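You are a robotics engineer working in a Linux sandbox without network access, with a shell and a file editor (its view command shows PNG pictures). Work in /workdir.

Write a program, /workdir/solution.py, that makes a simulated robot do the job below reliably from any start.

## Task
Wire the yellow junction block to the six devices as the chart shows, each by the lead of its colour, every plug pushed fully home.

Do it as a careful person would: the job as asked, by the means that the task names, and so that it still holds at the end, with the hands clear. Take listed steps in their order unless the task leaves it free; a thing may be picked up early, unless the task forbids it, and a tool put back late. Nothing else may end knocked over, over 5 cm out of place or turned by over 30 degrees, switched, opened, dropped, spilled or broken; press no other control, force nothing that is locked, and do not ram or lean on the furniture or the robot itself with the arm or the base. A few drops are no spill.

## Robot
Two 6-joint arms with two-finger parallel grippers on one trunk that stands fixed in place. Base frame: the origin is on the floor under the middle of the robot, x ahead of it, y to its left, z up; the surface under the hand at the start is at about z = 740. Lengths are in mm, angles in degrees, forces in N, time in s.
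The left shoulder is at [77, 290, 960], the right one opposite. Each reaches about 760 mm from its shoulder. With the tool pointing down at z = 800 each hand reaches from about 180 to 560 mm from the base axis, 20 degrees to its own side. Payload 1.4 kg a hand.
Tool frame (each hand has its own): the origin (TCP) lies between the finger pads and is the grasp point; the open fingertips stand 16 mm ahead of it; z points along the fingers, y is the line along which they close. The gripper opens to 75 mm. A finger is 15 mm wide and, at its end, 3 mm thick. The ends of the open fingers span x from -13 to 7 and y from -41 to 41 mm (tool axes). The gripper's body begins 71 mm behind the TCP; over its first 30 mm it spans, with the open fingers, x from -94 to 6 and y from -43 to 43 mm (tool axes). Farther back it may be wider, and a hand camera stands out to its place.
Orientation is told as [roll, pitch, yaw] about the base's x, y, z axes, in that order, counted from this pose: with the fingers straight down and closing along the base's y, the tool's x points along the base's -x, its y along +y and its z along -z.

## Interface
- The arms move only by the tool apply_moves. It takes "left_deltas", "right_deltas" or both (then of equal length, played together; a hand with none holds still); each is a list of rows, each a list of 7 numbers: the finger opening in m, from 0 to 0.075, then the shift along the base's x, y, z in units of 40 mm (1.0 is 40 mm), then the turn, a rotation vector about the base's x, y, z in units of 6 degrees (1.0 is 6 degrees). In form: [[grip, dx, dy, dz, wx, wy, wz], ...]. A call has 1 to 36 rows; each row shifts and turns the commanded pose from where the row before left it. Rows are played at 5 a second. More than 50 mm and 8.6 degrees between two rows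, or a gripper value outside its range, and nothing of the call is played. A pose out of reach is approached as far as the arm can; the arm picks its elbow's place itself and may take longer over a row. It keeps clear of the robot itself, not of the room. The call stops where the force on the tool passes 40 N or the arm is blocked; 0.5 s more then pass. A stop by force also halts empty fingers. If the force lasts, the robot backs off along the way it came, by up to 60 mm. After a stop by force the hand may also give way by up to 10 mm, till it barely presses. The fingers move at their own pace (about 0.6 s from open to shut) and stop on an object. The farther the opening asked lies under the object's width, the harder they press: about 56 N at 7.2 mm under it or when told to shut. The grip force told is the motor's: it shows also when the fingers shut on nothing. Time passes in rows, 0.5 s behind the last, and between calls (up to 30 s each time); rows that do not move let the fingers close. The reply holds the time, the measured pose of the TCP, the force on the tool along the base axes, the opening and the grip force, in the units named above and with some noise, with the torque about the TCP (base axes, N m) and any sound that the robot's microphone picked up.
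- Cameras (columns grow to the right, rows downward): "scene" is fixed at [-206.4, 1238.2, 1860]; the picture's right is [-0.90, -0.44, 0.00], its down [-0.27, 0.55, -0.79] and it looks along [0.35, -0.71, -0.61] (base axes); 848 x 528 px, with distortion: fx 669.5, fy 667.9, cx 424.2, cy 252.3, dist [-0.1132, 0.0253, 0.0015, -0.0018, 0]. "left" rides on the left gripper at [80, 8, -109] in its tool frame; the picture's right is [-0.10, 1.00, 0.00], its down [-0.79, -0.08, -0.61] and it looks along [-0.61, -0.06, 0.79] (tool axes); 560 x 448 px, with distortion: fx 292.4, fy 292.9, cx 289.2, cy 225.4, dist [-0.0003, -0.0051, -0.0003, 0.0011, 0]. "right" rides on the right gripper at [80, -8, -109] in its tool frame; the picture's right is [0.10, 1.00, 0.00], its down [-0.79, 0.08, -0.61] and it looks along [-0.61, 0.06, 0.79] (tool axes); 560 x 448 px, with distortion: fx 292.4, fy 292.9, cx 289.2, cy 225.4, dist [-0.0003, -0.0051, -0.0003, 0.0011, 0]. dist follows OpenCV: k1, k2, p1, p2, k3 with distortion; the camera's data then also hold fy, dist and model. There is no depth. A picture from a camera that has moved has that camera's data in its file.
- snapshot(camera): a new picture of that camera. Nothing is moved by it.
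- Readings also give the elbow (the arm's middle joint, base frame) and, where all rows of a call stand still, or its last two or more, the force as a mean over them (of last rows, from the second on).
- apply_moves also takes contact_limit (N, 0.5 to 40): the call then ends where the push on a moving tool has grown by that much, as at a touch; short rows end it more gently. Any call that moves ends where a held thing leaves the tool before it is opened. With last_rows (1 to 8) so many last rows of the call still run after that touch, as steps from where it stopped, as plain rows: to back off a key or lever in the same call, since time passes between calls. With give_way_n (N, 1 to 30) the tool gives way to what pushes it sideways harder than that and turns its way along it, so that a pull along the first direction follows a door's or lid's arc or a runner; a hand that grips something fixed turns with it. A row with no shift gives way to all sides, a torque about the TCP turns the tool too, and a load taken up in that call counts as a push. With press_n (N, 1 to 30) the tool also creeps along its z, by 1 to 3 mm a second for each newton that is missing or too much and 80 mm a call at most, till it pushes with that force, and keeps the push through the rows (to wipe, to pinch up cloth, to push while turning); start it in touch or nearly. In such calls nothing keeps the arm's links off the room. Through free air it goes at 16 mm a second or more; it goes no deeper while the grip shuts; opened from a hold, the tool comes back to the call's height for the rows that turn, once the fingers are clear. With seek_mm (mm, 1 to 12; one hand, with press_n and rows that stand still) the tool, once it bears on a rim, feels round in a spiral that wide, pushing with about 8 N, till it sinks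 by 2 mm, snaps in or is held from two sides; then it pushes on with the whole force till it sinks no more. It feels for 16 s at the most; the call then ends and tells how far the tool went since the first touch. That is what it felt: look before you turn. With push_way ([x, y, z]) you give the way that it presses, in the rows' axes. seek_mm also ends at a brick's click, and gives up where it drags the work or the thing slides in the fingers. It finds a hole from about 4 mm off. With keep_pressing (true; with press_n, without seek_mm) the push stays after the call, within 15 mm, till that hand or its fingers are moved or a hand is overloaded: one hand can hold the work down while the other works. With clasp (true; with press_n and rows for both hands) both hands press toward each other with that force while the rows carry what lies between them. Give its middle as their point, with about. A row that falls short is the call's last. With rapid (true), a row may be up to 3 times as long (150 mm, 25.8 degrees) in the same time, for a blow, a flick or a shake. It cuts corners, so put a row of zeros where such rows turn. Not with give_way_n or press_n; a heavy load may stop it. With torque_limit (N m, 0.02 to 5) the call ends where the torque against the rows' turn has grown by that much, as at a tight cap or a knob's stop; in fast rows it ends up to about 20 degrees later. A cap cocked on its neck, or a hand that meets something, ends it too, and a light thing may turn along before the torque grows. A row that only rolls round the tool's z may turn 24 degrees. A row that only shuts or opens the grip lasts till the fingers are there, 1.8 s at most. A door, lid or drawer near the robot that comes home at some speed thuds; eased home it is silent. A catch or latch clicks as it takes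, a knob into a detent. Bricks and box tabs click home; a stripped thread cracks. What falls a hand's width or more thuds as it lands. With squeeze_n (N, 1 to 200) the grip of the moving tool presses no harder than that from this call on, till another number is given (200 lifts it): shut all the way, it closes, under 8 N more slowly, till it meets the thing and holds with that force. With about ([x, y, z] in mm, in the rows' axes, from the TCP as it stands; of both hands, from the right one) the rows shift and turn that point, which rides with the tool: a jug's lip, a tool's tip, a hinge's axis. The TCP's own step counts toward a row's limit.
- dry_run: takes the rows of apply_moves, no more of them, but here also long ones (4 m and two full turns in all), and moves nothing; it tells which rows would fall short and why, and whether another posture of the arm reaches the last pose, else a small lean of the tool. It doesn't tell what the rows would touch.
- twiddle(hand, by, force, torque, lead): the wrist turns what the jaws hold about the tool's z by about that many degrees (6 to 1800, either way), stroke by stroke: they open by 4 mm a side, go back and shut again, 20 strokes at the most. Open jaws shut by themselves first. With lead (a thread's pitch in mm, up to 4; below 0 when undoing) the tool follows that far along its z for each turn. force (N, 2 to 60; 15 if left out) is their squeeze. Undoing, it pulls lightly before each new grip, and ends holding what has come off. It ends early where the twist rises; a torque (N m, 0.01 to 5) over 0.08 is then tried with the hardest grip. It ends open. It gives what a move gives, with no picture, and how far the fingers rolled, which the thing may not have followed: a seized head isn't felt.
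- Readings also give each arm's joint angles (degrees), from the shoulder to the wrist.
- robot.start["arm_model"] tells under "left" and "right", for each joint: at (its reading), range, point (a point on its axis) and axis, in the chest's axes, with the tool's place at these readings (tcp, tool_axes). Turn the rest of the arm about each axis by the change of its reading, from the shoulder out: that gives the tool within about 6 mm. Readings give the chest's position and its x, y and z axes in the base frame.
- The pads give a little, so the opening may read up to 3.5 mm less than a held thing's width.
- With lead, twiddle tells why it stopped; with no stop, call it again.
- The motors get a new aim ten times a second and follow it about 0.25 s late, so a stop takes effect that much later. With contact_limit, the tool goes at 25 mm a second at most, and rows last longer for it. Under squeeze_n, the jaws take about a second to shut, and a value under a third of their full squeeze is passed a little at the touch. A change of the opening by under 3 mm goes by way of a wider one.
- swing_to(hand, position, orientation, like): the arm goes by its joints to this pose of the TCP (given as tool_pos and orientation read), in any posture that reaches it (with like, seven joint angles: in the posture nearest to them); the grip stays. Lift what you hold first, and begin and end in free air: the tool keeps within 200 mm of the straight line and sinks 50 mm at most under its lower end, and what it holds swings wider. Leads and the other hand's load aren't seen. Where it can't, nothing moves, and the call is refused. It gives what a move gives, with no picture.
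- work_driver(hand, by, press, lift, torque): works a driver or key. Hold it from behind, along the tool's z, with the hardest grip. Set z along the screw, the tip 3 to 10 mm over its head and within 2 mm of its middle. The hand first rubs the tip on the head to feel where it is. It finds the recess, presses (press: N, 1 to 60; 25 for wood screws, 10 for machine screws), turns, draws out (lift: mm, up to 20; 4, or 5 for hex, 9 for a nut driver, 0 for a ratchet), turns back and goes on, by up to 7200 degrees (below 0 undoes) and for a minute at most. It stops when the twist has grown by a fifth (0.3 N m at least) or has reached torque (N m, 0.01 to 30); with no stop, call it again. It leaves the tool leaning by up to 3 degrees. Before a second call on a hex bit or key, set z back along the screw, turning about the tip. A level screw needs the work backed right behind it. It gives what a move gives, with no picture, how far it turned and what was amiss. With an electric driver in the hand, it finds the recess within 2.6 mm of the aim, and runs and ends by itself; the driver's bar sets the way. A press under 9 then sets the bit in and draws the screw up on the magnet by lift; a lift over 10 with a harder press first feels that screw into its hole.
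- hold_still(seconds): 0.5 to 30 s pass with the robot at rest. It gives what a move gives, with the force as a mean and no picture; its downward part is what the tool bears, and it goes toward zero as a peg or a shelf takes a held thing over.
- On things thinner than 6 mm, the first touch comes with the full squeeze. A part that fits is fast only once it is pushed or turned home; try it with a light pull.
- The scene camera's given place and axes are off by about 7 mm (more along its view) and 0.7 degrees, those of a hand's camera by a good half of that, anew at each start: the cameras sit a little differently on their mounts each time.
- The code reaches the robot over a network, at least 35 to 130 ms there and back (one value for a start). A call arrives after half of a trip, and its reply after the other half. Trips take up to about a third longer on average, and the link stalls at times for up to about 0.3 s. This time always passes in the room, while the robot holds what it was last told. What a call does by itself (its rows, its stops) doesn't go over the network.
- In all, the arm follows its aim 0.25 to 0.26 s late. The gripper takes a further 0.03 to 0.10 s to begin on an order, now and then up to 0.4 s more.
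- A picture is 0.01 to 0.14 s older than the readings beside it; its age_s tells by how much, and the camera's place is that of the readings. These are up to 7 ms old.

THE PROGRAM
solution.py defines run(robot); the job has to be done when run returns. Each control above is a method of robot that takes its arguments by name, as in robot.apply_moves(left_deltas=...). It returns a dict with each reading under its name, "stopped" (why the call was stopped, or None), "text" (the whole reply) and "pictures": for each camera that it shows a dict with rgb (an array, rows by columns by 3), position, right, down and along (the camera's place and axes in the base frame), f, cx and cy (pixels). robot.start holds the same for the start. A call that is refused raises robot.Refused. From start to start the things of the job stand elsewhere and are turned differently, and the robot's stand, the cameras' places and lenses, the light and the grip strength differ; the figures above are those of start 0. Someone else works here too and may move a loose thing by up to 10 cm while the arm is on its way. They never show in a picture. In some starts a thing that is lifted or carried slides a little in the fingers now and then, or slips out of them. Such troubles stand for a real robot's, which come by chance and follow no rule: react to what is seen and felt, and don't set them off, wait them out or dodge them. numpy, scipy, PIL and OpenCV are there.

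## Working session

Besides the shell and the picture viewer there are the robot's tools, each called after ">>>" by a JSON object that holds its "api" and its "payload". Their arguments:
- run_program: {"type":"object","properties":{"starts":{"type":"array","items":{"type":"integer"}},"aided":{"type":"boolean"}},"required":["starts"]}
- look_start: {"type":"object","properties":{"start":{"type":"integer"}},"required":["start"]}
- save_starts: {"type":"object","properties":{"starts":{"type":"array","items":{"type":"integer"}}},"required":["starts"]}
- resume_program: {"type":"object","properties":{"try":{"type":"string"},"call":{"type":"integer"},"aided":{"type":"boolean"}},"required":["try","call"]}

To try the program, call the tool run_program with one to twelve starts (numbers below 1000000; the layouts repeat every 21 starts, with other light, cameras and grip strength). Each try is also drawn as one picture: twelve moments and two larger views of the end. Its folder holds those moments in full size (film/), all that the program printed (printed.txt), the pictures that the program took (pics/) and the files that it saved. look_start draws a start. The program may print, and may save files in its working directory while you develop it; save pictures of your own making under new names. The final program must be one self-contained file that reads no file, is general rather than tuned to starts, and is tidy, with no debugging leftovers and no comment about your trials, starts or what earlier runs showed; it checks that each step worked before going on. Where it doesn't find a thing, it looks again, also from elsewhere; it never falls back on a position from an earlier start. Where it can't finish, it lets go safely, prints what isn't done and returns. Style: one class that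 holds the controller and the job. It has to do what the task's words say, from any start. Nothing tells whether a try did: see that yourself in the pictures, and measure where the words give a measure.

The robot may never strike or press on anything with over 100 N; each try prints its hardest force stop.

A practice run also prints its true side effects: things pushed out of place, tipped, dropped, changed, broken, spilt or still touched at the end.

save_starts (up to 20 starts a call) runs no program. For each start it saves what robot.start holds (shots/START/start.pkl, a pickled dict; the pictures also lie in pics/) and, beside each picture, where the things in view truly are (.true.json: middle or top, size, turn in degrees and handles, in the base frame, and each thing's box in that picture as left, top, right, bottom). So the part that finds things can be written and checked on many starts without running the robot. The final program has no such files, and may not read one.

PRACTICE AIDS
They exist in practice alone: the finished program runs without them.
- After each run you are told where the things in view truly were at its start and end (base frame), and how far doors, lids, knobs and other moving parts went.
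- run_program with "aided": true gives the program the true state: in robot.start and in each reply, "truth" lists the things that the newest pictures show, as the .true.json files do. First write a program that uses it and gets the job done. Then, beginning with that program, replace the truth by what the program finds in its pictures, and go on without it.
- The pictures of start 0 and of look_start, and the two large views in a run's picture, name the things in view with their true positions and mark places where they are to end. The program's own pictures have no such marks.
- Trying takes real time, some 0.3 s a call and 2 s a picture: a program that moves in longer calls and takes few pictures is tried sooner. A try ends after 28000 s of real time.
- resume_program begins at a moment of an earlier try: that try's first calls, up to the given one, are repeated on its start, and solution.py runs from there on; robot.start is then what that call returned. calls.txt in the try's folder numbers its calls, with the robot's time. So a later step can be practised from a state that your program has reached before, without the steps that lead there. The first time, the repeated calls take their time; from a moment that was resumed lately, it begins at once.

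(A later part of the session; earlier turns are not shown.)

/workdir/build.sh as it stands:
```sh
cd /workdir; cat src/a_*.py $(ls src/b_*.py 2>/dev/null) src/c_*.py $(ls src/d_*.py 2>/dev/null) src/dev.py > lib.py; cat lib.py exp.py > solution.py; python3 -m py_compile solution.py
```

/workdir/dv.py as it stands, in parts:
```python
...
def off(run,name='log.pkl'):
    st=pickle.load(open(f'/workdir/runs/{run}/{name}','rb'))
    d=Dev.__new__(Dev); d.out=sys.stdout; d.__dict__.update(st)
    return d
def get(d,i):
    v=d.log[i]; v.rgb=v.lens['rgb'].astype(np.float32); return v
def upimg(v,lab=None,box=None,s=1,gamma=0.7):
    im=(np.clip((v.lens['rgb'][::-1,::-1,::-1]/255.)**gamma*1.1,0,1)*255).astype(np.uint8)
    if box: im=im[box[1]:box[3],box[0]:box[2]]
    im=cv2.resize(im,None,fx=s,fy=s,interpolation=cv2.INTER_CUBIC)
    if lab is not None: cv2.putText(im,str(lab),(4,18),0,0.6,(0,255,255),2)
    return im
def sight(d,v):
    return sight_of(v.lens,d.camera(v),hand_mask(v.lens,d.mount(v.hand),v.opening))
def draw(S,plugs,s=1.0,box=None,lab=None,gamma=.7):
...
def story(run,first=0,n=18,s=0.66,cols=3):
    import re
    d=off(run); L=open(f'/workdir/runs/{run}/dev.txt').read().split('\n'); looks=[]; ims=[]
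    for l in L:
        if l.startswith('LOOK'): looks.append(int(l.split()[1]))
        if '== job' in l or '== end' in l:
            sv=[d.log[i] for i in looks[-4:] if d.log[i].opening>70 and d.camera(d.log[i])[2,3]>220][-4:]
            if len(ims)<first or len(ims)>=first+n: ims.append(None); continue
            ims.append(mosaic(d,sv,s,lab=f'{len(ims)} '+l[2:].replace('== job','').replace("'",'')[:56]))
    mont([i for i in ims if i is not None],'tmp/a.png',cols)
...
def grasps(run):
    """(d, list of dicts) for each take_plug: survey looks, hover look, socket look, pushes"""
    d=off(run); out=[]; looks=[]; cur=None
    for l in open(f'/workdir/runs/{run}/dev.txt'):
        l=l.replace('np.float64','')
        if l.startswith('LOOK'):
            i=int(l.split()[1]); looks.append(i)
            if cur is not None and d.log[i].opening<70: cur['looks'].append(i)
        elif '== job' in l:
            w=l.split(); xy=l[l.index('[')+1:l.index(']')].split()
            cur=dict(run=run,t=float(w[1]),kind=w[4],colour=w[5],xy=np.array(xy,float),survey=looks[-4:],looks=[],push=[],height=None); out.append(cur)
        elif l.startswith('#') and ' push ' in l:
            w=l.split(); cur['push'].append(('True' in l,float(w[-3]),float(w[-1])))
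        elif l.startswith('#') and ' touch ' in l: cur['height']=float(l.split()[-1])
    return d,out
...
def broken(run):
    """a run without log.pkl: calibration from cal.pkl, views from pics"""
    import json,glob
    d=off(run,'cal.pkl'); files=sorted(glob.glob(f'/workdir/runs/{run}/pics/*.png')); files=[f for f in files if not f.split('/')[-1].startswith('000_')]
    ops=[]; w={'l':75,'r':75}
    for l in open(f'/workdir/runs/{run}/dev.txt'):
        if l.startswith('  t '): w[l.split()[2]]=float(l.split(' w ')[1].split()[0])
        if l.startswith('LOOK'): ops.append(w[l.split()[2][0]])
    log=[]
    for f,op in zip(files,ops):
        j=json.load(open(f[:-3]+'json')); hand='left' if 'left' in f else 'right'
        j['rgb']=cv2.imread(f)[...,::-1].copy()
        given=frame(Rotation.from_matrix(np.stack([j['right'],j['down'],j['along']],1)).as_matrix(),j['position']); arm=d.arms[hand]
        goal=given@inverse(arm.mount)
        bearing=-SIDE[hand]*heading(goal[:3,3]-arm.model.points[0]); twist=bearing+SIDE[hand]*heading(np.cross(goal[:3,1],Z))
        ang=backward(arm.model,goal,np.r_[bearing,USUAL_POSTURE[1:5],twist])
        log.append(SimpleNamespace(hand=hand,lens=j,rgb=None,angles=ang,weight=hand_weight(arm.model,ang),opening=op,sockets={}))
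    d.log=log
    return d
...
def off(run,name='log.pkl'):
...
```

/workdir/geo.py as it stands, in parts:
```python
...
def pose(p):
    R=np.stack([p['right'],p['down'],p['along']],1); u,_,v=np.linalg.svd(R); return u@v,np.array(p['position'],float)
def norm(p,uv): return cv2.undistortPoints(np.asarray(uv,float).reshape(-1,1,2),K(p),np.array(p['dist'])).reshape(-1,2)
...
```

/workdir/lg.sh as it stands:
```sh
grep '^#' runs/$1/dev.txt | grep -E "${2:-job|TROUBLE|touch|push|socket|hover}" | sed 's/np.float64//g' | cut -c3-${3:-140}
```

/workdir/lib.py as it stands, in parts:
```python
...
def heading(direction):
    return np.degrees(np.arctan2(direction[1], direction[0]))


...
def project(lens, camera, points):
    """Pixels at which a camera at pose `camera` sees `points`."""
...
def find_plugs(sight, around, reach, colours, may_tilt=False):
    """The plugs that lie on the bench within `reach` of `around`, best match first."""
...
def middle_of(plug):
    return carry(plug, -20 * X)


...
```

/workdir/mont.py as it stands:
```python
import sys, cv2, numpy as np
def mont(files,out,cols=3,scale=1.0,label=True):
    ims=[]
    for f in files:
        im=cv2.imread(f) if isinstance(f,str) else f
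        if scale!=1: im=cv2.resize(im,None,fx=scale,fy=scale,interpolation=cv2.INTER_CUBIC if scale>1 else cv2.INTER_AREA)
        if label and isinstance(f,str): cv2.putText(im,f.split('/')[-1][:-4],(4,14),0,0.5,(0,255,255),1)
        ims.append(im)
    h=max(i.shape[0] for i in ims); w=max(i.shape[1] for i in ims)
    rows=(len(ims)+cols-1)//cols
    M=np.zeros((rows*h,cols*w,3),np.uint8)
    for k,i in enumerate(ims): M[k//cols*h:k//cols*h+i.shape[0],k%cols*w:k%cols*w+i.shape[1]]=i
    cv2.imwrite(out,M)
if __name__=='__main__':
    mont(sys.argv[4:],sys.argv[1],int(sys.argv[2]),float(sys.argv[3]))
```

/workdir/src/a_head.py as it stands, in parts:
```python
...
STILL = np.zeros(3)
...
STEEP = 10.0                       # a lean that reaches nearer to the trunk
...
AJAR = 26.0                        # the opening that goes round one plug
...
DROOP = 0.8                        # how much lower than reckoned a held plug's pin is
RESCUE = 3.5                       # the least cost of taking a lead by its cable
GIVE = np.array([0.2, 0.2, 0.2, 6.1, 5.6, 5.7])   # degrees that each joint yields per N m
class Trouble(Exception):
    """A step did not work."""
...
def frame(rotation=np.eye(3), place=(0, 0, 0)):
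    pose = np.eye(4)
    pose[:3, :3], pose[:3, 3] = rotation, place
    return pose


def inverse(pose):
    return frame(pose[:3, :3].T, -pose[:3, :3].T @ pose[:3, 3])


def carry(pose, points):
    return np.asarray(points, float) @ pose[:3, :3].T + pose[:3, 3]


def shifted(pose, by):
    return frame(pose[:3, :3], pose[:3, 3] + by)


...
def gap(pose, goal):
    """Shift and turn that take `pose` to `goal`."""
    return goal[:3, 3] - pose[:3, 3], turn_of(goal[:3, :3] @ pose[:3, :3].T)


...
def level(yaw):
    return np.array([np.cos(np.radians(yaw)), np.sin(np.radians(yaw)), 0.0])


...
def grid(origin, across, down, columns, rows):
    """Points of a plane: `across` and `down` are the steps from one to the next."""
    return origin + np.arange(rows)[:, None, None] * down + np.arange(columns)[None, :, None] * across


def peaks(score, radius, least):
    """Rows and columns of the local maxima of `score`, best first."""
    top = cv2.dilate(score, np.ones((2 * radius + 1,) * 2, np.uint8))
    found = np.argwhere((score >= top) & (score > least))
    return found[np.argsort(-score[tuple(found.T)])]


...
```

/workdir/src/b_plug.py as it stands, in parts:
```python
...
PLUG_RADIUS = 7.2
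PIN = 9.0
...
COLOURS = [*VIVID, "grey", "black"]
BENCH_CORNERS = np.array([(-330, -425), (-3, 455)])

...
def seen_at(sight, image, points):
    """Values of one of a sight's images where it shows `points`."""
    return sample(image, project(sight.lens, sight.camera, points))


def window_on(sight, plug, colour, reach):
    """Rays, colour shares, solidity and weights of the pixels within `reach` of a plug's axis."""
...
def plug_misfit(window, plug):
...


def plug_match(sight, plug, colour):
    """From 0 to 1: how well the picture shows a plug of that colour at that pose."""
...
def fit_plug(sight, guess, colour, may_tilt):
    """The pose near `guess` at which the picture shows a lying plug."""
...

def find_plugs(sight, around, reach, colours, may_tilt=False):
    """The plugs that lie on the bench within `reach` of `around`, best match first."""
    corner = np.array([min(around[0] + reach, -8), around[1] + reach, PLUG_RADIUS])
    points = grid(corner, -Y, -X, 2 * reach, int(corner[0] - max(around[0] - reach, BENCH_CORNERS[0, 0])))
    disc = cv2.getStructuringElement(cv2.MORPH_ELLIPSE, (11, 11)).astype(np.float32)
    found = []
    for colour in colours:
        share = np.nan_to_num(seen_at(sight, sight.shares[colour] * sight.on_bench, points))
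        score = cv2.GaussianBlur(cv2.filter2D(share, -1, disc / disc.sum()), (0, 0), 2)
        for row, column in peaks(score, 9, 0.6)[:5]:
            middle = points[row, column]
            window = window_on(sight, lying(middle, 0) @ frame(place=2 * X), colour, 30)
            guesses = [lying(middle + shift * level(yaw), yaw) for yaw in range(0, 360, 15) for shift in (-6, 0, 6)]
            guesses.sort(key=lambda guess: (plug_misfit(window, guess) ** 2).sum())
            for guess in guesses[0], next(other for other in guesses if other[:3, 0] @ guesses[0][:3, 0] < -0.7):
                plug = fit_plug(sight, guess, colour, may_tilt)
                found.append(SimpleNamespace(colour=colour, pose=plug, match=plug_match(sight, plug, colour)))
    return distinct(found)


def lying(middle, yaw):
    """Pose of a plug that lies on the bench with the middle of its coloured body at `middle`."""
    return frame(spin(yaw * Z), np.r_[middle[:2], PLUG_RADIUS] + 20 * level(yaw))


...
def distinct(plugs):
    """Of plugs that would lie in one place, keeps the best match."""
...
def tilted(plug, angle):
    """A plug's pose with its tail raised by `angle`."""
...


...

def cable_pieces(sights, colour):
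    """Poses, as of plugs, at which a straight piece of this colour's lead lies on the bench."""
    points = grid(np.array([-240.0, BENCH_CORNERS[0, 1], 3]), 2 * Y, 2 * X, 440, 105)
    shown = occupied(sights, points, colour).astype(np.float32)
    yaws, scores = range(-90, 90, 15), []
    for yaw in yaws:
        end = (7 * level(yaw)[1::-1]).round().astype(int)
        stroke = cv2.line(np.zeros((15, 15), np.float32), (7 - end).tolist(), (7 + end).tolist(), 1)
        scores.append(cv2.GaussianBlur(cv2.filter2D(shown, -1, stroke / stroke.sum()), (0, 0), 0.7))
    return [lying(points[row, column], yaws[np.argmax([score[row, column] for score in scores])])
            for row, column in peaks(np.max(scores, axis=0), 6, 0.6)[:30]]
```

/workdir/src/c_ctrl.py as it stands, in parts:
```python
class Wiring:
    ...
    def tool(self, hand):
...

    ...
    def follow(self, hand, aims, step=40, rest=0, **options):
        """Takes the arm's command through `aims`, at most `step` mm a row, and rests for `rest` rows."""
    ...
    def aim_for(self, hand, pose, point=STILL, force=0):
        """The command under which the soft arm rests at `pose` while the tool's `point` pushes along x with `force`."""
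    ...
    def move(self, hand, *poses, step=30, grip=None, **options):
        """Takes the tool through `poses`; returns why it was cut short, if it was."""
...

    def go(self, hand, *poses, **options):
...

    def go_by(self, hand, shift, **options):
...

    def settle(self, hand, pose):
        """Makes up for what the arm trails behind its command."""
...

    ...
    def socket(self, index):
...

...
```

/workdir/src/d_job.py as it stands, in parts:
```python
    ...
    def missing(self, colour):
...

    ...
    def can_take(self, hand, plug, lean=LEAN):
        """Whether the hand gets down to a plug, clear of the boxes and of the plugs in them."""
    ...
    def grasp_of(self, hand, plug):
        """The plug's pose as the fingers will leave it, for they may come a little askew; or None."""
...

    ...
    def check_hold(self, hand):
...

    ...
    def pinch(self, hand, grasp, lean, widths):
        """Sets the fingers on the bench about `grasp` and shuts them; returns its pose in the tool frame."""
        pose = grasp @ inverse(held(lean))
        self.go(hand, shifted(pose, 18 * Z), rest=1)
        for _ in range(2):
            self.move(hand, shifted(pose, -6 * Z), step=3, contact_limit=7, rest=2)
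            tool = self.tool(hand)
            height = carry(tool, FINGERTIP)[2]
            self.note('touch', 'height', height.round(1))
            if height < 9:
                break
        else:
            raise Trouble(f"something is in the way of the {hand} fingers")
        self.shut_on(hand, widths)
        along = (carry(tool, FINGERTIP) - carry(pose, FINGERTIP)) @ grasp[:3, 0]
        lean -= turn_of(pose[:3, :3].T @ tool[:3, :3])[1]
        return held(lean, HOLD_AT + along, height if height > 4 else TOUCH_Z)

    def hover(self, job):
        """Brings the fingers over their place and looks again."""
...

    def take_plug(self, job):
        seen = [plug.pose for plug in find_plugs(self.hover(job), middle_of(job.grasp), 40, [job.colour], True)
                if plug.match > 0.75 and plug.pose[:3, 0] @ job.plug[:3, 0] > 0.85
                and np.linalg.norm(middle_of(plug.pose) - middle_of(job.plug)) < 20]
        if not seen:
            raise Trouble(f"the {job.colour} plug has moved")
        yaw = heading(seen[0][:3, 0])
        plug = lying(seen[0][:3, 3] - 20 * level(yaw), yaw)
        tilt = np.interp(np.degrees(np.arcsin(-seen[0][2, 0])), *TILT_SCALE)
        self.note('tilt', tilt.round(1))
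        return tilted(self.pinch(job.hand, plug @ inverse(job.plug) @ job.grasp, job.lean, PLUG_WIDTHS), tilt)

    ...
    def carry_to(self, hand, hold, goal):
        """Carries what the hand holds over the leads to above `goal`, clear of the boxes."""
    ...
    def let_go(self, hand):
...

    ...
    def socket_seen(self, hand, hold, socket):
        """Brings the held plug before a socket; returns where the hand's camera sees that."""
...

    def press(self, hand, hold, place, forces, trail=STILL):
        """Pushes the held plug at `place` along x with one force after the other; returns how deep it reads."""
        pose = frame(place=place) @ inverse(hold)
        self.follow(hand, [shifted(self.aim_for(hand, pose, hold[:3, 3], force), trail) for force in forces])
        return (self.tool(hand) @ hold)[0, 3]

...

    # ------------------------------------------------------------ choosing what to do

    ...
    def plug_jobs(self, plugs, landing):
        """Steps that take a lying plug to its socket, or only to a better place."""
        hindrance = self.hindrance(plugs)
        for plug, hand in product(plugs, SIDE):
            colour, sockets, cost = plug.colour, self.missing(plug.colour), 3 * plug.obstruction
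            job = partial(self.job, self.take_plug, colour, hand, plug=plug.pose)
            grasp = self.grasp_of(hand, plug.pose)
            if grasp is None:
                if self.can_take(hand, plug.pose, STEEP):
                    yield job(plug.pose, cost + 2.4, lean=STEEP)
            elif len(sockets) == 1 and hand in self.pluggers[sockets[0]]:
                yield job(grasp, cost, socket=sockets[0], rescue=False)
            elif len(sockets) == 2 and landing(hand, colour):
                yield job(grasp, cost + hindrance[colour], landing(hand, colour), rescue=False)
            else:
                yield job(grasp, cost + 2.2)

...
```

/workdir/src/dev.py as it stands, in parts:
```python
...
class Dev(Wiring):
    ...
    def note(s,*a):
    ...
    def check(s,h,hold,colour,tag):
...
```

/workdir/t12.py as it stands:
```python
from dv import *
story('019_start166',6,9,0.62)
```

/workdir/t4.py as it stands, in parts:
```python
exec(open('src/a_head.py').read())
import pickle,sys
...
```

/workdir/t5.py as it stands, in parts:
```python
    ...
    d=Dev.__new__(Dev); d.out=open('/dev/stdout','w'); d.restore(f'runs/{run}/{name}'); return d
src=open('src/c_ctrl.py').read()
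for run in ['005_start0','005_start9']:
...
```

View /workdir/tmp/a.png

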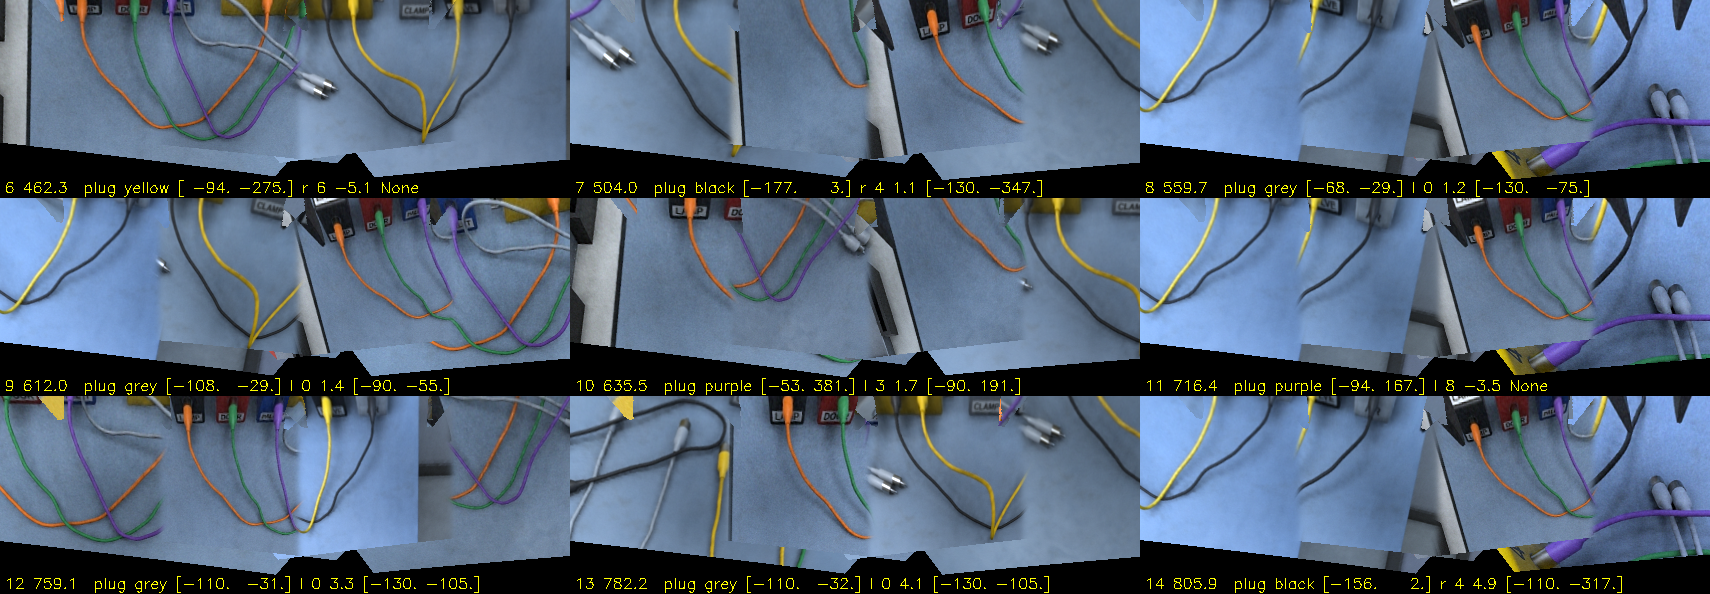

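```bash
cd /workdir && sed -i "s#sorted(glob.glob(f'/workdir/runs/{run}/pics/\*.png'))#sorted(glob.glob(f'/workdir/runs/{run}/pics/*.png'),key=lambda f:int(f.split('/')[-1].split('_')[0]))#g" dv.py && cat > t14.py <<'EOF'
from dv import *
ims=[]
for run,ts in [('019_start166',('620.1','766.9','938.5','1926.4')),('019_start147',None)]:
    d=off(run); last=None; n=0
    for l in open(f'runs/{run}/dev.txt'):
        l=l.replace('np.float64','')
        if l.startswith('LOOK'): last=int(l.split()[1])
        if '== job' in l: job=l; col=l.split()[5]; xy=np.array(l[l.index('[')+1:l.index(']')].split(),float)
        if ' plugs ' in l: pl=l
        if 'TROUBLE' in l and (l.split()[1] in ts if ts else 'moved' in l):
            S=sight(d,get(d,last)); P=find_plugs(S,xy,40,[col],True)
            c=project(S.lens,S.camera,np.r_[xy,7]); c=np.array([560,448])-c
            box=(int(c[0])-65,int(c[1])-65,int(c[0])+65,int(c[1])+65)
            sh=cv2.resize((np.dstack([S.shares[col],S.solid,S.shares[col]])[::-1,::-1][box[1]:box[3],box[0]:box[2]]*255).astype(np.uint8),None,fx=2,fy=2)
            ims.append(np.vstack([draw(S,P,2,box),sh]))
            print(run,l.split()[1],col,xy,[(middle_of(p.pose)[:2].round().tolist(),round(heading(p.pose[:3,0])),round(np.degrees(np.arcsin(-p.pose[2,0]))),round(p.match,2)) for p in P])
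mont(ims,'tmp/a.png',7)
EOF
python3 t14.py
```

```text
019_start166 620.1 grey [-108.  -29.] [([-118.0, -22.0], -67, 15, 0.75)]
019_start166 766.9 grey [-110.  -31.] [([-119.0, -25.0], -71, 20, 0.71)]
019_start166 938.5 grey [-109.  -31.] [([-118.0, -27.0], -82, 20, 0.74)]
019_start166 1926.4 grey [-110.  -30.] [([-117.0, -26.0], -83, 20, 0.74)]
019_start147 678.6 black [-101.   41.] [([-110.0, 24.0], 52, 20, 0.8)]
019_start147 822.2 black [-112.   26.] [([-117.0, 24.0], 79, 2, 0.85)]
019_start147 842.2 black [-110.   26.] [([-111.0, 26.0], 43, 12, 0.77)]
```

View /workdir/tmp/a.png

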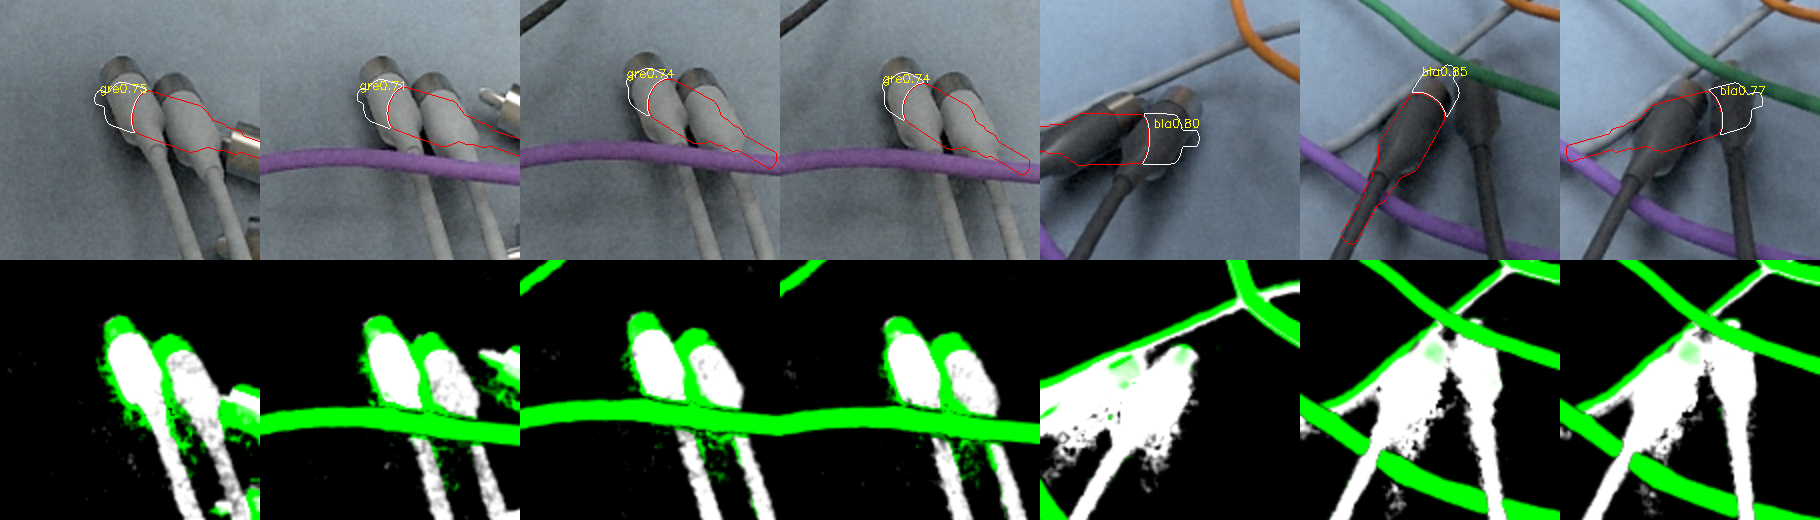

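```bash
cd /workdir && for r in runs/017* runs/019*; do echo -n "$(grep -c 'TROUBLE drop' $r/dev.txt)/$(grep -c 'slipped' $r/dev.txt) "; done; echo; sh lg.sh 019_start158 'job|TROUBLE|caught|push|pull|socket|tilt|touch' 90 | grep -B14 -A12 'is stuck' | cut -c1-80; echo; sh lg.sh 019_start158 'job|TROUBLE|caught' 70 | tail -22; echo; sh lg.sh 019_start167 'job|TROUBLE|push|socket|tilt|touch|width' 90 | grep -B11 'did not go'; echo; sh lg.sh 019_start147 'job|TROUBLE|push|socket|tilt|touch|width' 90 | grep -B11 'did not go'
```

```text
2/2 3/3 3/3 3/3 3/3 3/3 3/3 3/3 3/3 3/3 3/3 1/1 3/3 3/3 
188.0 == job plug grey [-107.  -97.] r 9 0.8 [-90.  69.]
196.0 tilt 0.0
200.1 touch height 1.5
246.9 socket 9 [[-1.2, -0.0]]
254.8 push [-192.    38.8] False deep 1.7 pulled -7.5
256.0 pull 6 -10.4 False
257.2 pull 10 -62.5 False
267.3 push [-192.    38.8] False deep 2.8 pulled -3.4
268.5 pull 6 -6.0 False
269.7 pull 10 -6.9 False
270.9 pull 14 -8.0 False
272.1 pull 18 -11.1 False
273.3 pull 22 -11.5 False
274.5 pull 26 -11.9 False
280.4 TROUBLE the plug in the right hand is stuck
291.6 == job plug grey [-90.  47.] r 9 0.8 [-90.  29.]
300.6 tilt 0.0
304.6 touch height 1.8
324.8 caught stopped in row 33 (right hand): the force on the tool changed by as
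329.5 caught stopped in row 4 (right hand): the force on the tool changed by as 
350.6 TROUBLE the lead in the right hand is caught
361.1 == job plug grey [-115.   69.] r 9 1.2 [-90.  -1.]
369.4 tilt 0.0
373.6 touch height 2.2
393.2 caught stopped in row 32 (right hand): the force on the tool changed by as
397.5 caught stopped in row 4 (right hand): the force on the tool changed by as 
418.2 TROUBLE the lead in the right hand is caught

397.5 caught stopped in row 4 (right hand): the force on the tool ch
418.2 TROUBLE the lead in the right hand is caught
428.9 == job plug black [-75. -69.] r 10 0.8 [-110.  -74.]
438.3 TROUBLE the right hand cannot reach [-59. -78.  38.]
453.2 == job plug grey [-136.   90.] l 0 0.8 [-130.  -95.]
535.2 == job plug grey [-121.  -70.] r 9 -5.0 None
581.7 == job plug purple [-100.  356.] l 7 0.8 [-90.   1.]
628.0 TROUBLE drop 20
630.9 TROUBLE the lead has slipped out of the left hand
643.9 == job plug orange [-113.  129.] l 1 0.2 [-90. 347.]
728.6 == job plug orange [-86. 317.] l 11 -5.1 None
770.5 == job plug purple [-93.   7.] l 3 0.2 [-90. 191.]
852.0 == job plug purple [-99. 174.] l 7 -5.0 None
892.6 == job plug green [ -48. -365.] r 2 0.7 [-90. 139.]
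974.0 == job plug green [-93. 129.] l 6 -4.0 None
1018.2 == job plug yellow [-104. -234.] r 5 0.7 [ -90. -285.]
1093.5 == job plug yellow [ -93. -278.] r 8 -5.1 None
1132.8 == job plug black [-73. -69.] r 4 3.7 [ -90. -347.]
1144.0 TROUBLE something is in the way of the right fingers
1158.6 == job plug black [-74. -70.] r 4 4.4 [ -90. -347.]
1242.7 == job plug black [ -73. -359.] r 10 -5.1 None
1281.9 == job from_socket grey [-20.  95.] l 0 10.0 None

559.0 == job plug orange [-112.  204.] l 11 -2.9 None
564.1 tilt 15.0
568.1 touch height 0.3
569.1 width 12.8
580.8 socket 11 []
582.0 socket 11 [[2.0, 0.5]]
593.2 push [347.2  39.3] False deep -8.5 pulled -14.5
607.8 push [347.2  41.8] False deep -8.4 pulled -14.3
622.2 push [347.2  36.8] False deep -8.7 pulled -14.5
636.6 push [349.7  39.3] False deep -10.6 pulled -21.1
649.7 push [344.7  39.3] False deep -10.1 pulled -20.8
660.2 TROUBLE the orange plug did not go in

836.4 == job plug black [-110.   26.] r 4 6.3 [ -90. -347.]
842.2 TROUBLE the black plug has moved
856.4 == job plug black [-110.   26.] r 4 7.1 [ -90. -347.]
862.3 tilt 0.0
867.1 touch height 2.7
868.0 width 13.3
915.3 socket 4 [[-1.5, -0.0]]
925.1 push [-58.5  38.8] False deep 1.8 pulled -6.6
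938.1 push [-58.5  38.8] False deep 3.1 pulled -5.0
950.3 push [-58.5  38.8] False deep -1.6 pulled -26.9
960.8 push [-58.5  41.3] False deep 1.5 pulled -7.9
973.7 TROUBLE the black plug did not go in
```

```bash
cd /workdir && cat > t19.py <<'EOF'
from dv import *
ims=[]
for run,ts in [('019_start158',(188.0,)),('019_start167',(559.0,)),('019_start147',(856.4,)),('019_start158',(770.5,))]:
    d=off(run); cur=None; row=[]
    for l in open(f'runs/{run}/dev.txt'):
        if '== job' in l:
            cur=float(l.split()[1]) in ts; n=0
            if cur: col=l.split()[5]; xy=np.array(l[l.index('[')+1:l.index(']')].split(),float)
        if cur and l.startswith('LOOK') and n<2:
            v=get(d,int(l.split()[1])); n+=1
            if n==1:
                S=sight(d,v); P=find_plugs(S,xy,40,[col],True); c=np.array([560,448])-project(S.lens,S.camera,np.r_[xy,7])
                row.append(draw(S,P[:1],2.5,(int(c[0])-70,int(c[1])-70,int(c[0])+70,int(c[1])+70),run[9:]))
            else: row.append(upimg(v,None,(205,180,345,320),2.5,.55))
    ims.append(np.vstack(row))
mont(ims,'tmp/a.png',4)
EOF
python3 t19.py; grep -A22 '^# 246.9' runs/019_start158/dev.txt | cut -c1-130
```

```text
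# 246.9 socket 9 [[-1.2, -0.0]]
  t 248.6 r n 5 {} tcp [ -37.8 -191.7   50.6] lag [-0.5 -0.3  0.8] F [-2.0, -0.1, 0.3] w 12.5 56.0 
  t 249.8 r n 3 {} tcp [ -32.1 -193.1   50.9] lag [6.9 1.3 0.2] F [-7.1, -1.3, 7.3] w 12.5 55.7 
  t 252.4 r n 10 {} tcp [ -23.6 -193.5   52.8] lag [68.   8.1 33.3] F [-15.6, 0.6, 3.2] w 12.5 55.7 
  t 254.8 r n 9 {} tcp [ -32.5 -191.4   50.4] lag [-19.4  -5.   -5.8] F [4.7, 0.8, 2.8] w 12.5 55.7 
# 254.8 push [-192.    38.8] False deep 1.7 pulled -7.5
  t 256.0 r n 3 {} tcp [ -35.2 -191.8   50.4] lag [-30.1  -7.   -8. ] F [5.8, 1.5, 5.7] w 12.5 55.8 
# 256.0 pull 6 -10.4 False
  t 257.2 r n 3 {} tcp [ -84.  -200.4   37.6] lag [-0.6 -0.4  1.7] F [4.4, 0.6, -1.4] w 12.5 56.0 
# 257.2 pull 10 -62.5 False
  t 258.4 r n 3 {} tcp [ -56.  -192.5   49.8] lag [0.7 0.6 1.5] F [-0.6, -1.0, -0.3] w 12.5 55.8 
  t 260.0 r n 5 {} tcp [ -40.2 -190.8   46.1] lag [ 0.4 -1.2  1.6] F [1.3, 0.2, -1.3] w 12.5 56.1 
  t 261.2 r n 3 {} tcp [ -40.3 -191.6   46.9] lag [ 0.7 -1.2  2. ] F [-0.7, -0.6, -0.5] w 12.5 55.7 
  t 262.3 r n 3 {} tcp [ -32.8 -192.9   46.7] lag [6.1 0.2 2. ] F [-6.2, -0.7, 2.0] w 12.5 56.2 
  t 264.9 r n 10 {} tcp [ -24.1 -193.2   49.4] lag [61.4  7.3 41.4] F [-14.6, 0.6, -3.3] w 12.5 56.3 
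  t 267.3 r n 9 {} tcp [ -30.1 -191.9   45.5] lag [-21.   -5.4  -6.4] F [3.3, 0.8, 0.9] w 12.5 55.8 
# 267.3 push [-192.    38.8] False deep 2.8 pulled -3.4
  t 268.5 r n 3 {} tcp [ -32.5 -190.7   44.6] lag [-31.1  -8.2 -10.5] F [6.6, 1.4, 4.1] w 12.5 56.2 
# 268.5 pull 6 -6.0 False
  t 269.7 r n 3 {} tcp [ -33.4 -190.7   44.1] lag [-51.  -11.6 -15.3] F [8.9, 2.3, 2.8] w 12.5 56.2 
# 269.7 pull 10 -6.9 False
  t 270.9 r n 3 {} tcp [ -34.5 -190.5   43.8] lag [-61.1 -11.9 -18.1] F [11.3, 1.0, 3.6] w 12.5 56.2 
# 270.9 pull 14 -8.0 False
```

View /workdir/tmp/a.png

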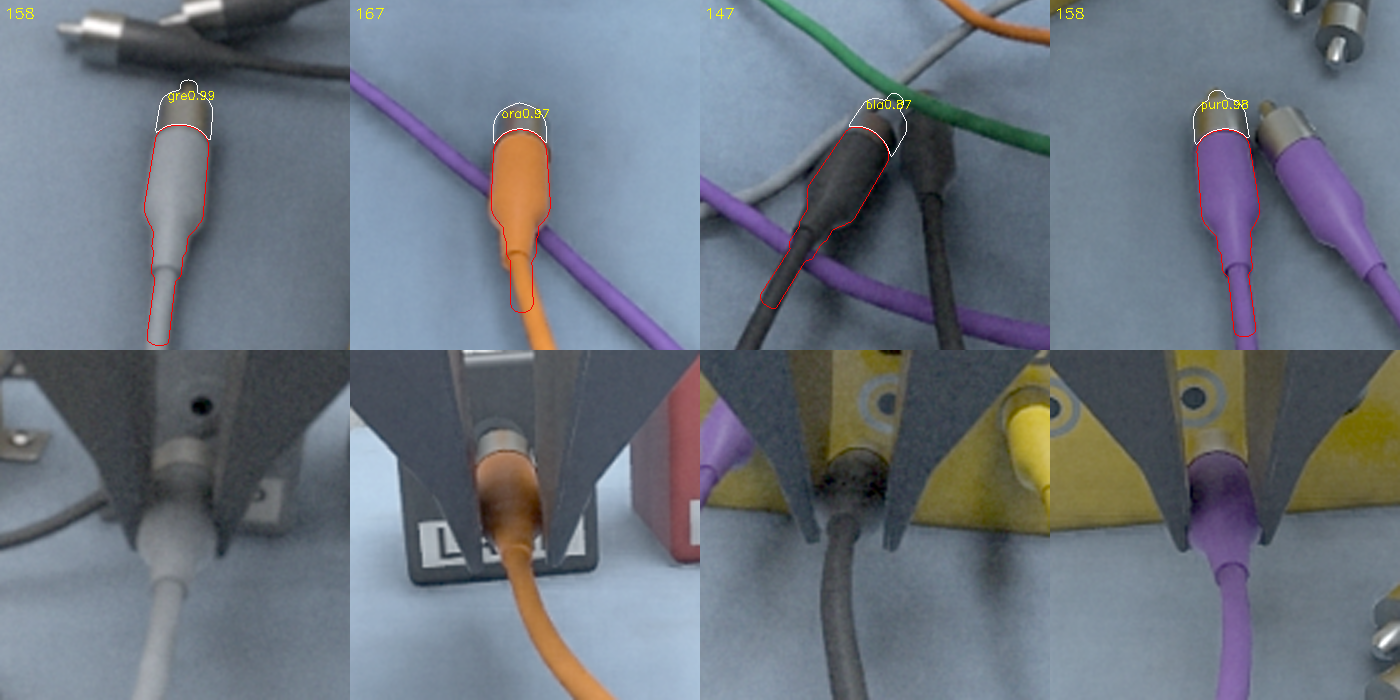

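```bash
cd /workdir && python3 - <<'EOF'
def sub(p,old,new,n=1):
    s=open(p).read(); assert s.count(old)>=1,(p,old); assert n==0 or s.count(old)==n,(p,old,s.count(old)); open(p,'w').write(s.replace(old,new))
def cut(p,a,b,new):
    s=open(p).read(); i=s.index(a); j=s.index(b,i); open(p,'w').write(s[:i]+new+s[j:])
A,B,C,D,V='src/a_head.py','src/b_plug.py','src/c_ctrl.py','src/d_job.py','src/dev.py'
sub(A,"RESCUE = 3.5 ","ROCKING = (3, 6, 8, 5, 1, -3, -6, -3, 1, 5, 9, 13, 9, 5, 1, -3, -6, -3, 0, 0)   # tilts that free a wedged pin\nRESCUE = 3.5 ")
sub(B,"(-3, 455)","(-3, 432)")
cut(B,'def find_plugs(','def lying(','''def find_plugs(sight, around, reach, colours, yaws=range(0, 360, 15), may_tilt=False):
    """The plugs that lie on the bench within `reach` of `around`, headed near one of `yaws`; best match first."""
    corner = np.array([min(around[0] + reach, -8), around[1] + reach, PLUG_RADIUS])
    points = grid(corner, -Y, -X, 2 * reach, int(corner[0] - max(around[0] - reach, BENCH_CORNERS[0, 0])))
    disc = cv2.getStructuringElement(cv2.MORPH_ELLIPSE, (11, 11)).astype(np.float32)
    found = []
    for colour in colours:
        share = np.nan_to_num(seen_at(sight, sight.shares[colour] * sight.on_bench, points))
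        score = cv2.GaussianBlur(cv2.filter2D(share, -1, disc / disc.sum()), (0, 0), 2)
        for row, column in peaks(score, 9, 0.6)[:5]:
            middle = points[row, column]
            window = window_on(sight, lying(middle, 0) @ frame(place=2 * X), colour, 30)
            guesses = [lying(middle + shift * level(yaw), yaw) for yaw in yaws for shift in (-6, 0, 6)]
            guesses.sort(key=lambda guess: (plug_misfit(window, guess) ** 2).sum())
            for guess in guesses[0], next(other for other in guesses if other[:3, 0] @ guesses[0][:3, 0] < -0.7):
                plug = fit_plug(sight, guess, colour, may_tilt)
                found.append(SimpleNamespace(colour=colour, pose=plug, match=plug_match(sight, plug, colour)))
    return distinct(found)


''')
sub(B,'def cable_pieces(','''def between_plugs(grasp, plugs):
    """A grasp moved aside so that the fingertips come down between the plugs, and how many mm they still lack."""
    axes = np.vstack([carry(plug.pose, np.outer(np.arange(-32, 1, 2), X)) for plug in plugs])
    tips = np.array([(x, side * (AJAR / 2 + 1.5), 0) for x in (-26, -21, -16) for side in (1, -1)])

    def lack(pose):
        return max(0, 9.5 - np.linalg.norm(carry(pose, tips)[:, None] - axes, axis=2).min())

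    best = min((grasp @ frame(place=aside * Y) for aside in (0, 2, -2, 4, -4, 6, -6)), key=lack)
    return best, lack(best)


def cable_pieces(''')
sub(D,'''        self.go(hand, shifted(pose, 18 * Z), rest=1)
        for _ in range(2):
            self.move(hand, shifted(pose, -6 * Z), step=3, contact_limit=7, rest=2)
''','''        self.go(hand, shifted(pose, 18 * Z), rest=2)
        self.settle(hand, shifted(pose, 18 * Z))
        for _ in range(2):
            self.go_by(hand, (pose[2, 3] - 6 - self.tool(hand)[2, 3]) * Z, step=3, contact_limit=7, rest=2)
''')
cut(D,'''        seen = [plug.pose for plug in find_plugs(self.hover''','''        if not seen:''','''        yaws = heading(job.plug[:3, 0]) + np.array([-12, 0, 12, 168, 180, 192])
        seen = [plug.pose for plug in find_plugs(self.hover(job), middle_of(job.plug), 40, [job.colour], yaws, True)
                if plug.match > 0.7 and plug.pose[:3, 0] @ job.plug[:3, 0] > 0.85
                and np.linalg.norm(middle_of(plug.pose) - middle_of(job.plug)) < 20]
''')
cut(D,'    def press(self','    # ------------------------------------------------------------ choosing','''    def press(self, hand, hold, place, forces, trail=STILL, rock=False):
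        """Pushes the held plug at `place` along x with one force after the other; returns how deep it reads."""
        steps = [(force, 0) for force in forces] + [(forces[-1], tilt) for tilt in ROCKING if rock]
        aims = [self.aim_for(hand, frame(place=place) @ inverse(tilted(hold, tilt)), hold[:3, 3], force)
                for force, tilt in steps]
        self.follow(hand, [shifted(aim, trail) for aim in aims])
        return (self.tool(hand) @ hold)[0, 3]

    def pull_out(self, hand, hold, place):
        popped = self.popped
        for force in range(6, 27, 4):
            depth = self.press(hand, hold, place, [2 - force, -force, -force], rock=force > 12)
            self.note('pull', force, depth.round(1), 'pop' in self.heard)
            if depth < -20:
                self.go(hand, frame(place=place - 30 * X) @ inverse(hold))
                self.popped = popped
                return
        self.press(hand, hold, place, [-12, 0, 5, 10, 15, 15, 7, 0])
        self.let_go(hand)
        raise Trouble(f"the plug in the {hand} hand is stuck")

    def push(self, hand, hold, place):
        """Pushes the held plug in at `place`, rocking it if it wedges. It is home if it snaps and bears a light pull."""
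        near = frame(place=place - (PIN + 4) * X) @ inverse(hold)
        self.go(hand, near, step=8, rest=2)
        self.settle(hand, near)
        self.check_hold(hand)
        trail = gap(self.aim_for(hand, near), self.arms[hand].aim)[0]
        self.go_by(hand, (PIN + 4) * X, step=5)
        snapped = "snap" in self.heard
        for rock in (False, True):
            deep = self.press(hand, hold, place, [2, 4, 6, 8, 10, 12, 14, 15, 15, 15], trail, rock)
            snapped |= "snap" in self.heard
            depth = self.press(hand, hold, place, [11, 7, 3, 0, -2, -4, -4, -4], trail)
            snapped &= "pop" not in self.heard
            self.note('push', place[1:].round(1), snapped, 'rock' * rock, 'deep', deep.round(1), 'pulled', depth.round(1))
            if depth < -17:
                break
            if snapped:
                self.press(hand, hold, place, [-1, 2, 5, 8, 10, 10, 7, 4, 2, 1, 1], trail)
                return True
        self.pull_out(hand, hold, place)
        return False

    def plug_in(self, hand, hold, socket):
        """Plugs in what the hand holds; a pin that misses the hole is tried a little aside."""
        self.carry_to(hand, hold, frame(place=self.socket(socket)))
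        self.check(hand, hold, self.wanted[socket], 'carried')
        centre = self.socket_seen(hand, hold, socket) + DROOP * Z
        self.pushed.add(socket)
        self.doubtful.add(socket)
        if not any(self.push(hand, hold, centre + 2.5 * shift) for shift in (STILL, Z, -Z, Y, -Y)):
            self.pushed.remove(socket)
            self.tries.append(("plug", self.socket(socket)))
            raise Trouble(f"the {self.wanted[socket]} plug did not go in")
        self.doubtful.remove(socket)
        self.let_go(hand)

''')
cut(D,'''            colour, sockets, cost = plug.colour''','''            elif len(sockets) == 1 and hand''','''            colour, sockets = plug.colour, self.missing(plug.colour)
            job = partial(self.job, self.take_plug, colour, hand, plug=plug.pose)
            grasp = self.grasp_of(hand, plug.pose)
            steep = grasp is None
            grasp, lack = between_plugs(plug.pose if steep else grasp, plugs)
            cost = 3 * plug.obstruction + lack / 3
            if steep:
                if self.can_take(hand, grasp, STEEP):
                    yield job(grasp, cost + 2.4, lean=STEEP)
''')
EOF
sh build.sh; sed -i 's/find_plugs(S,xy,40,\[col\],True)/find_plugs(S,xy,40,[col],yw+np.array([-12,0,12,168,180,192]),True)/' t14.py; python3 - <<'EOF'
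s=open('/workdir/t14.py').read()
s=s.replace("            S=sight(d,get(d,last));","            yw=min(eval(pl[pl.index('[('):pl.rindex(')]')+2]),key=lambda p:np.linalg.norm(p[1]-xy))[2]\n            S=sight(d,get(d,last));")
open('/workdir/t14.py','w').write(s)
EOF
python3 t14.py
```

```text
019_start166 620.1 grey [-108.  -29.] [([-112.0, -31.0], -106, 10, 0.91), ([-121.0, -16.0], -110, 19, 0.78)]
019_start166 766.9 grey [-110.  -31.] [([-114.0, -33.0], -106, 7, 0.91), ([-123.0, -19.0], -108, 16, 0.74)]
019_start166 938.5 grey [-109.  -31.] [([-114.0, -34.0], -107, 9, 0.92), ([-124.0, -18.0], -108, 11, 0.73)]
019_start166 1926.4 grey [-110.  -30.] [([-113.0, -31.0], -106, 7, 0.91), ([-123.0, -17.0], -108, 12, 0.73)]
019_start147 678.6 black [-101.   41.] [([-101.0, 33.0], 125, 21, 0.74), ([-108.0, 22.0], 121, 14, 0.74)]
019_start147 822.2 black [-112.   26.] [([-100.0, 40.0], 106, 1, 0.92), ([-117.0, 24.0], 79, 1, 0.85)]
019_start147 842.2 black [-110.   26.] [([-100.0, 38.0], 107, 2, 0.92), ([-116.0, 24.0], 79, 2, 0.87)]
```

View /workdir/tmp/a.png

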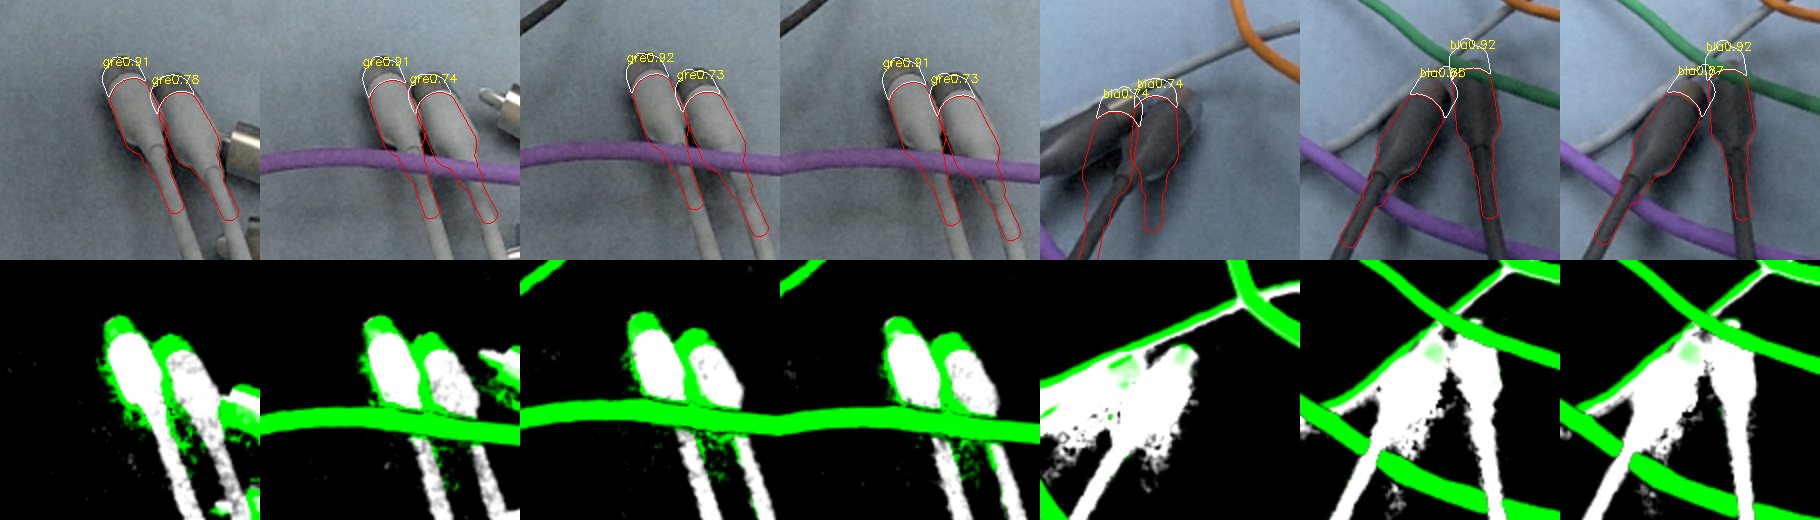

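```bash
cd /workdir && cat > t20.py <<'EOF'
from dv import *
import dv,gc,inspect
src=open('src/b_plug.py').read(); f=src[src.index('def find_plugs('):src.index('def lying(')]
variants={}
for w in (0,1,2):
    g=dict(vars(dv)); exec(f.replace("(plug_misfit(window, guess) ** 2).sum()",f"(lambda m:(m*m+{w*1.5}*np.minimum(m,0)**2).sum())(plug_misfit(window, guess))"),g); variants[w]=g['find_plugs']
def show(P): return [(middle_of(p.pose)[:2].round().astype(int).tolist(),round(heading(p.pose[:3,0])),round(p.match,2)) for p in P if p.match>.7]
for run,ts in [('019_start166',('620.1','938.5')),('019_start147',None)]:
    d=off(run)
    for l in open(f'runs/{run}/dev.txt'):
        if l.startswith('LOOK'): last=int(l.split()[1])
        if '== job' in l: col=l.split()[5]; xy=np.array(l[l.index('[')+1:l.index(']')].split(),float); sv=last
        if 'TROUBLE' in l and (l.split()[1] in ts if ts else 'moved' in l):
            S=sight(d,get(d,last))
            for w,fp in variants.items(): print(run[9:],'hover',w,show(fp(S,xy,40,[col],may_tilt=True)))
            Ss=[sight(d,get(d,i)) for i in range(sv-3,sv+1)]
            for w,fp in variants.items(): print('     survey',w,show(distinct([p for S in Ss for p in fp(S,xy,60,[col])])))
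EOF
python3 t20.py
```

```text
166 hover 0 [([-118, -22], -67, 0.75)]
166 hover 1 [([-112, -31], -106, 0.92)]
166 hover 2 [([-112, -31], -106, 0.92)]
     survey 0 [([-110, -25], -110, 0.93)]
     survey 1 [([-110, -26], -110, 0.93), ([-116, -14], -116, 0.89)]
     survey 2 [([-110, -26], -110, 0.93), ([-116, -14], -116, 0.89)]
166 hover 0 [([-118, -27], -82, 0.74)]
166 hover 1 [([-114, -34], -107, 0.92)]
166 hover 2 [([-114, -34], -107, 0.92)]
     survey 0 [([-112, -29], -110, 0.95)]
     survey 1 [([-112, -29], -110, 0.95), ([-117, -13], 64, 0.75)]
     survey 2 [([-112, -29], -110, 0.95), ([-117, -13], 64, 0.75)]
147 hover 0 [([-110, 24], 52, 0.8)]
147 hover 1 [([-110, 24], 52, 0.8)]
147 hover 2 [([-110, 24], 52, 0.8)]
     survey 0 [([-98, 29], 110, 0.9), ([-112, 27], 97, 0.82)]
     survey 1 [([-98, 29], 110, 0.9), ([-112, 27], 97, 0.82)]
     survey 2 [([-98, 29], 110, 0.9), ([-111, 29], 95, 0.84)]
147 hover 0 [([-117, 24], 79, 0.85)]
147 hover 1 [([-100, 40], 106, 0.91), ([-117, 24], 79, 0.85)]
147 hover 2 [([-100, 40], 106, 0.91), ([-117, 24], 79, 0.85)]
     survey 0 [([-99, 32], 110, 0.87), ([-112, 25], 99, 0.84), ([-108, 41], -44, 0.74)]
     survey 1 [([-99, 32], 110, 0.87), ([-112, 25], 99, 0.84), ([-108, 41], -44, 0.74)]
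     survey 2 [([-99, 32], 110, 0.87), ([-115, 15], 92, 0.83), ([-108, 41], -44, 0.74)]
147 hover 0 [([-111, 26], 43, 0.77)]
147 hover 1 [([-100, 38], 106, 0.92), ([-116, 23], 80, 0.87)]
147 hover 2 [([-100, 38], 106, 0.92), ([-116, 23], 80, 0.87)]
     survey 0 [([-100, 32], 110, 0.85), ([-115, 13], 92, 0.84)]
     survey 1 [([-93, 32], 114, 0.87), ([-110, 26], 97, 0.85), ([-115, 13], 92, 0.84)]
     survey 2 [([-93, 32], 114, 0.87), ([-110, 26], 97, 0.85), ([-115, 13], 92, 0.84)]
```

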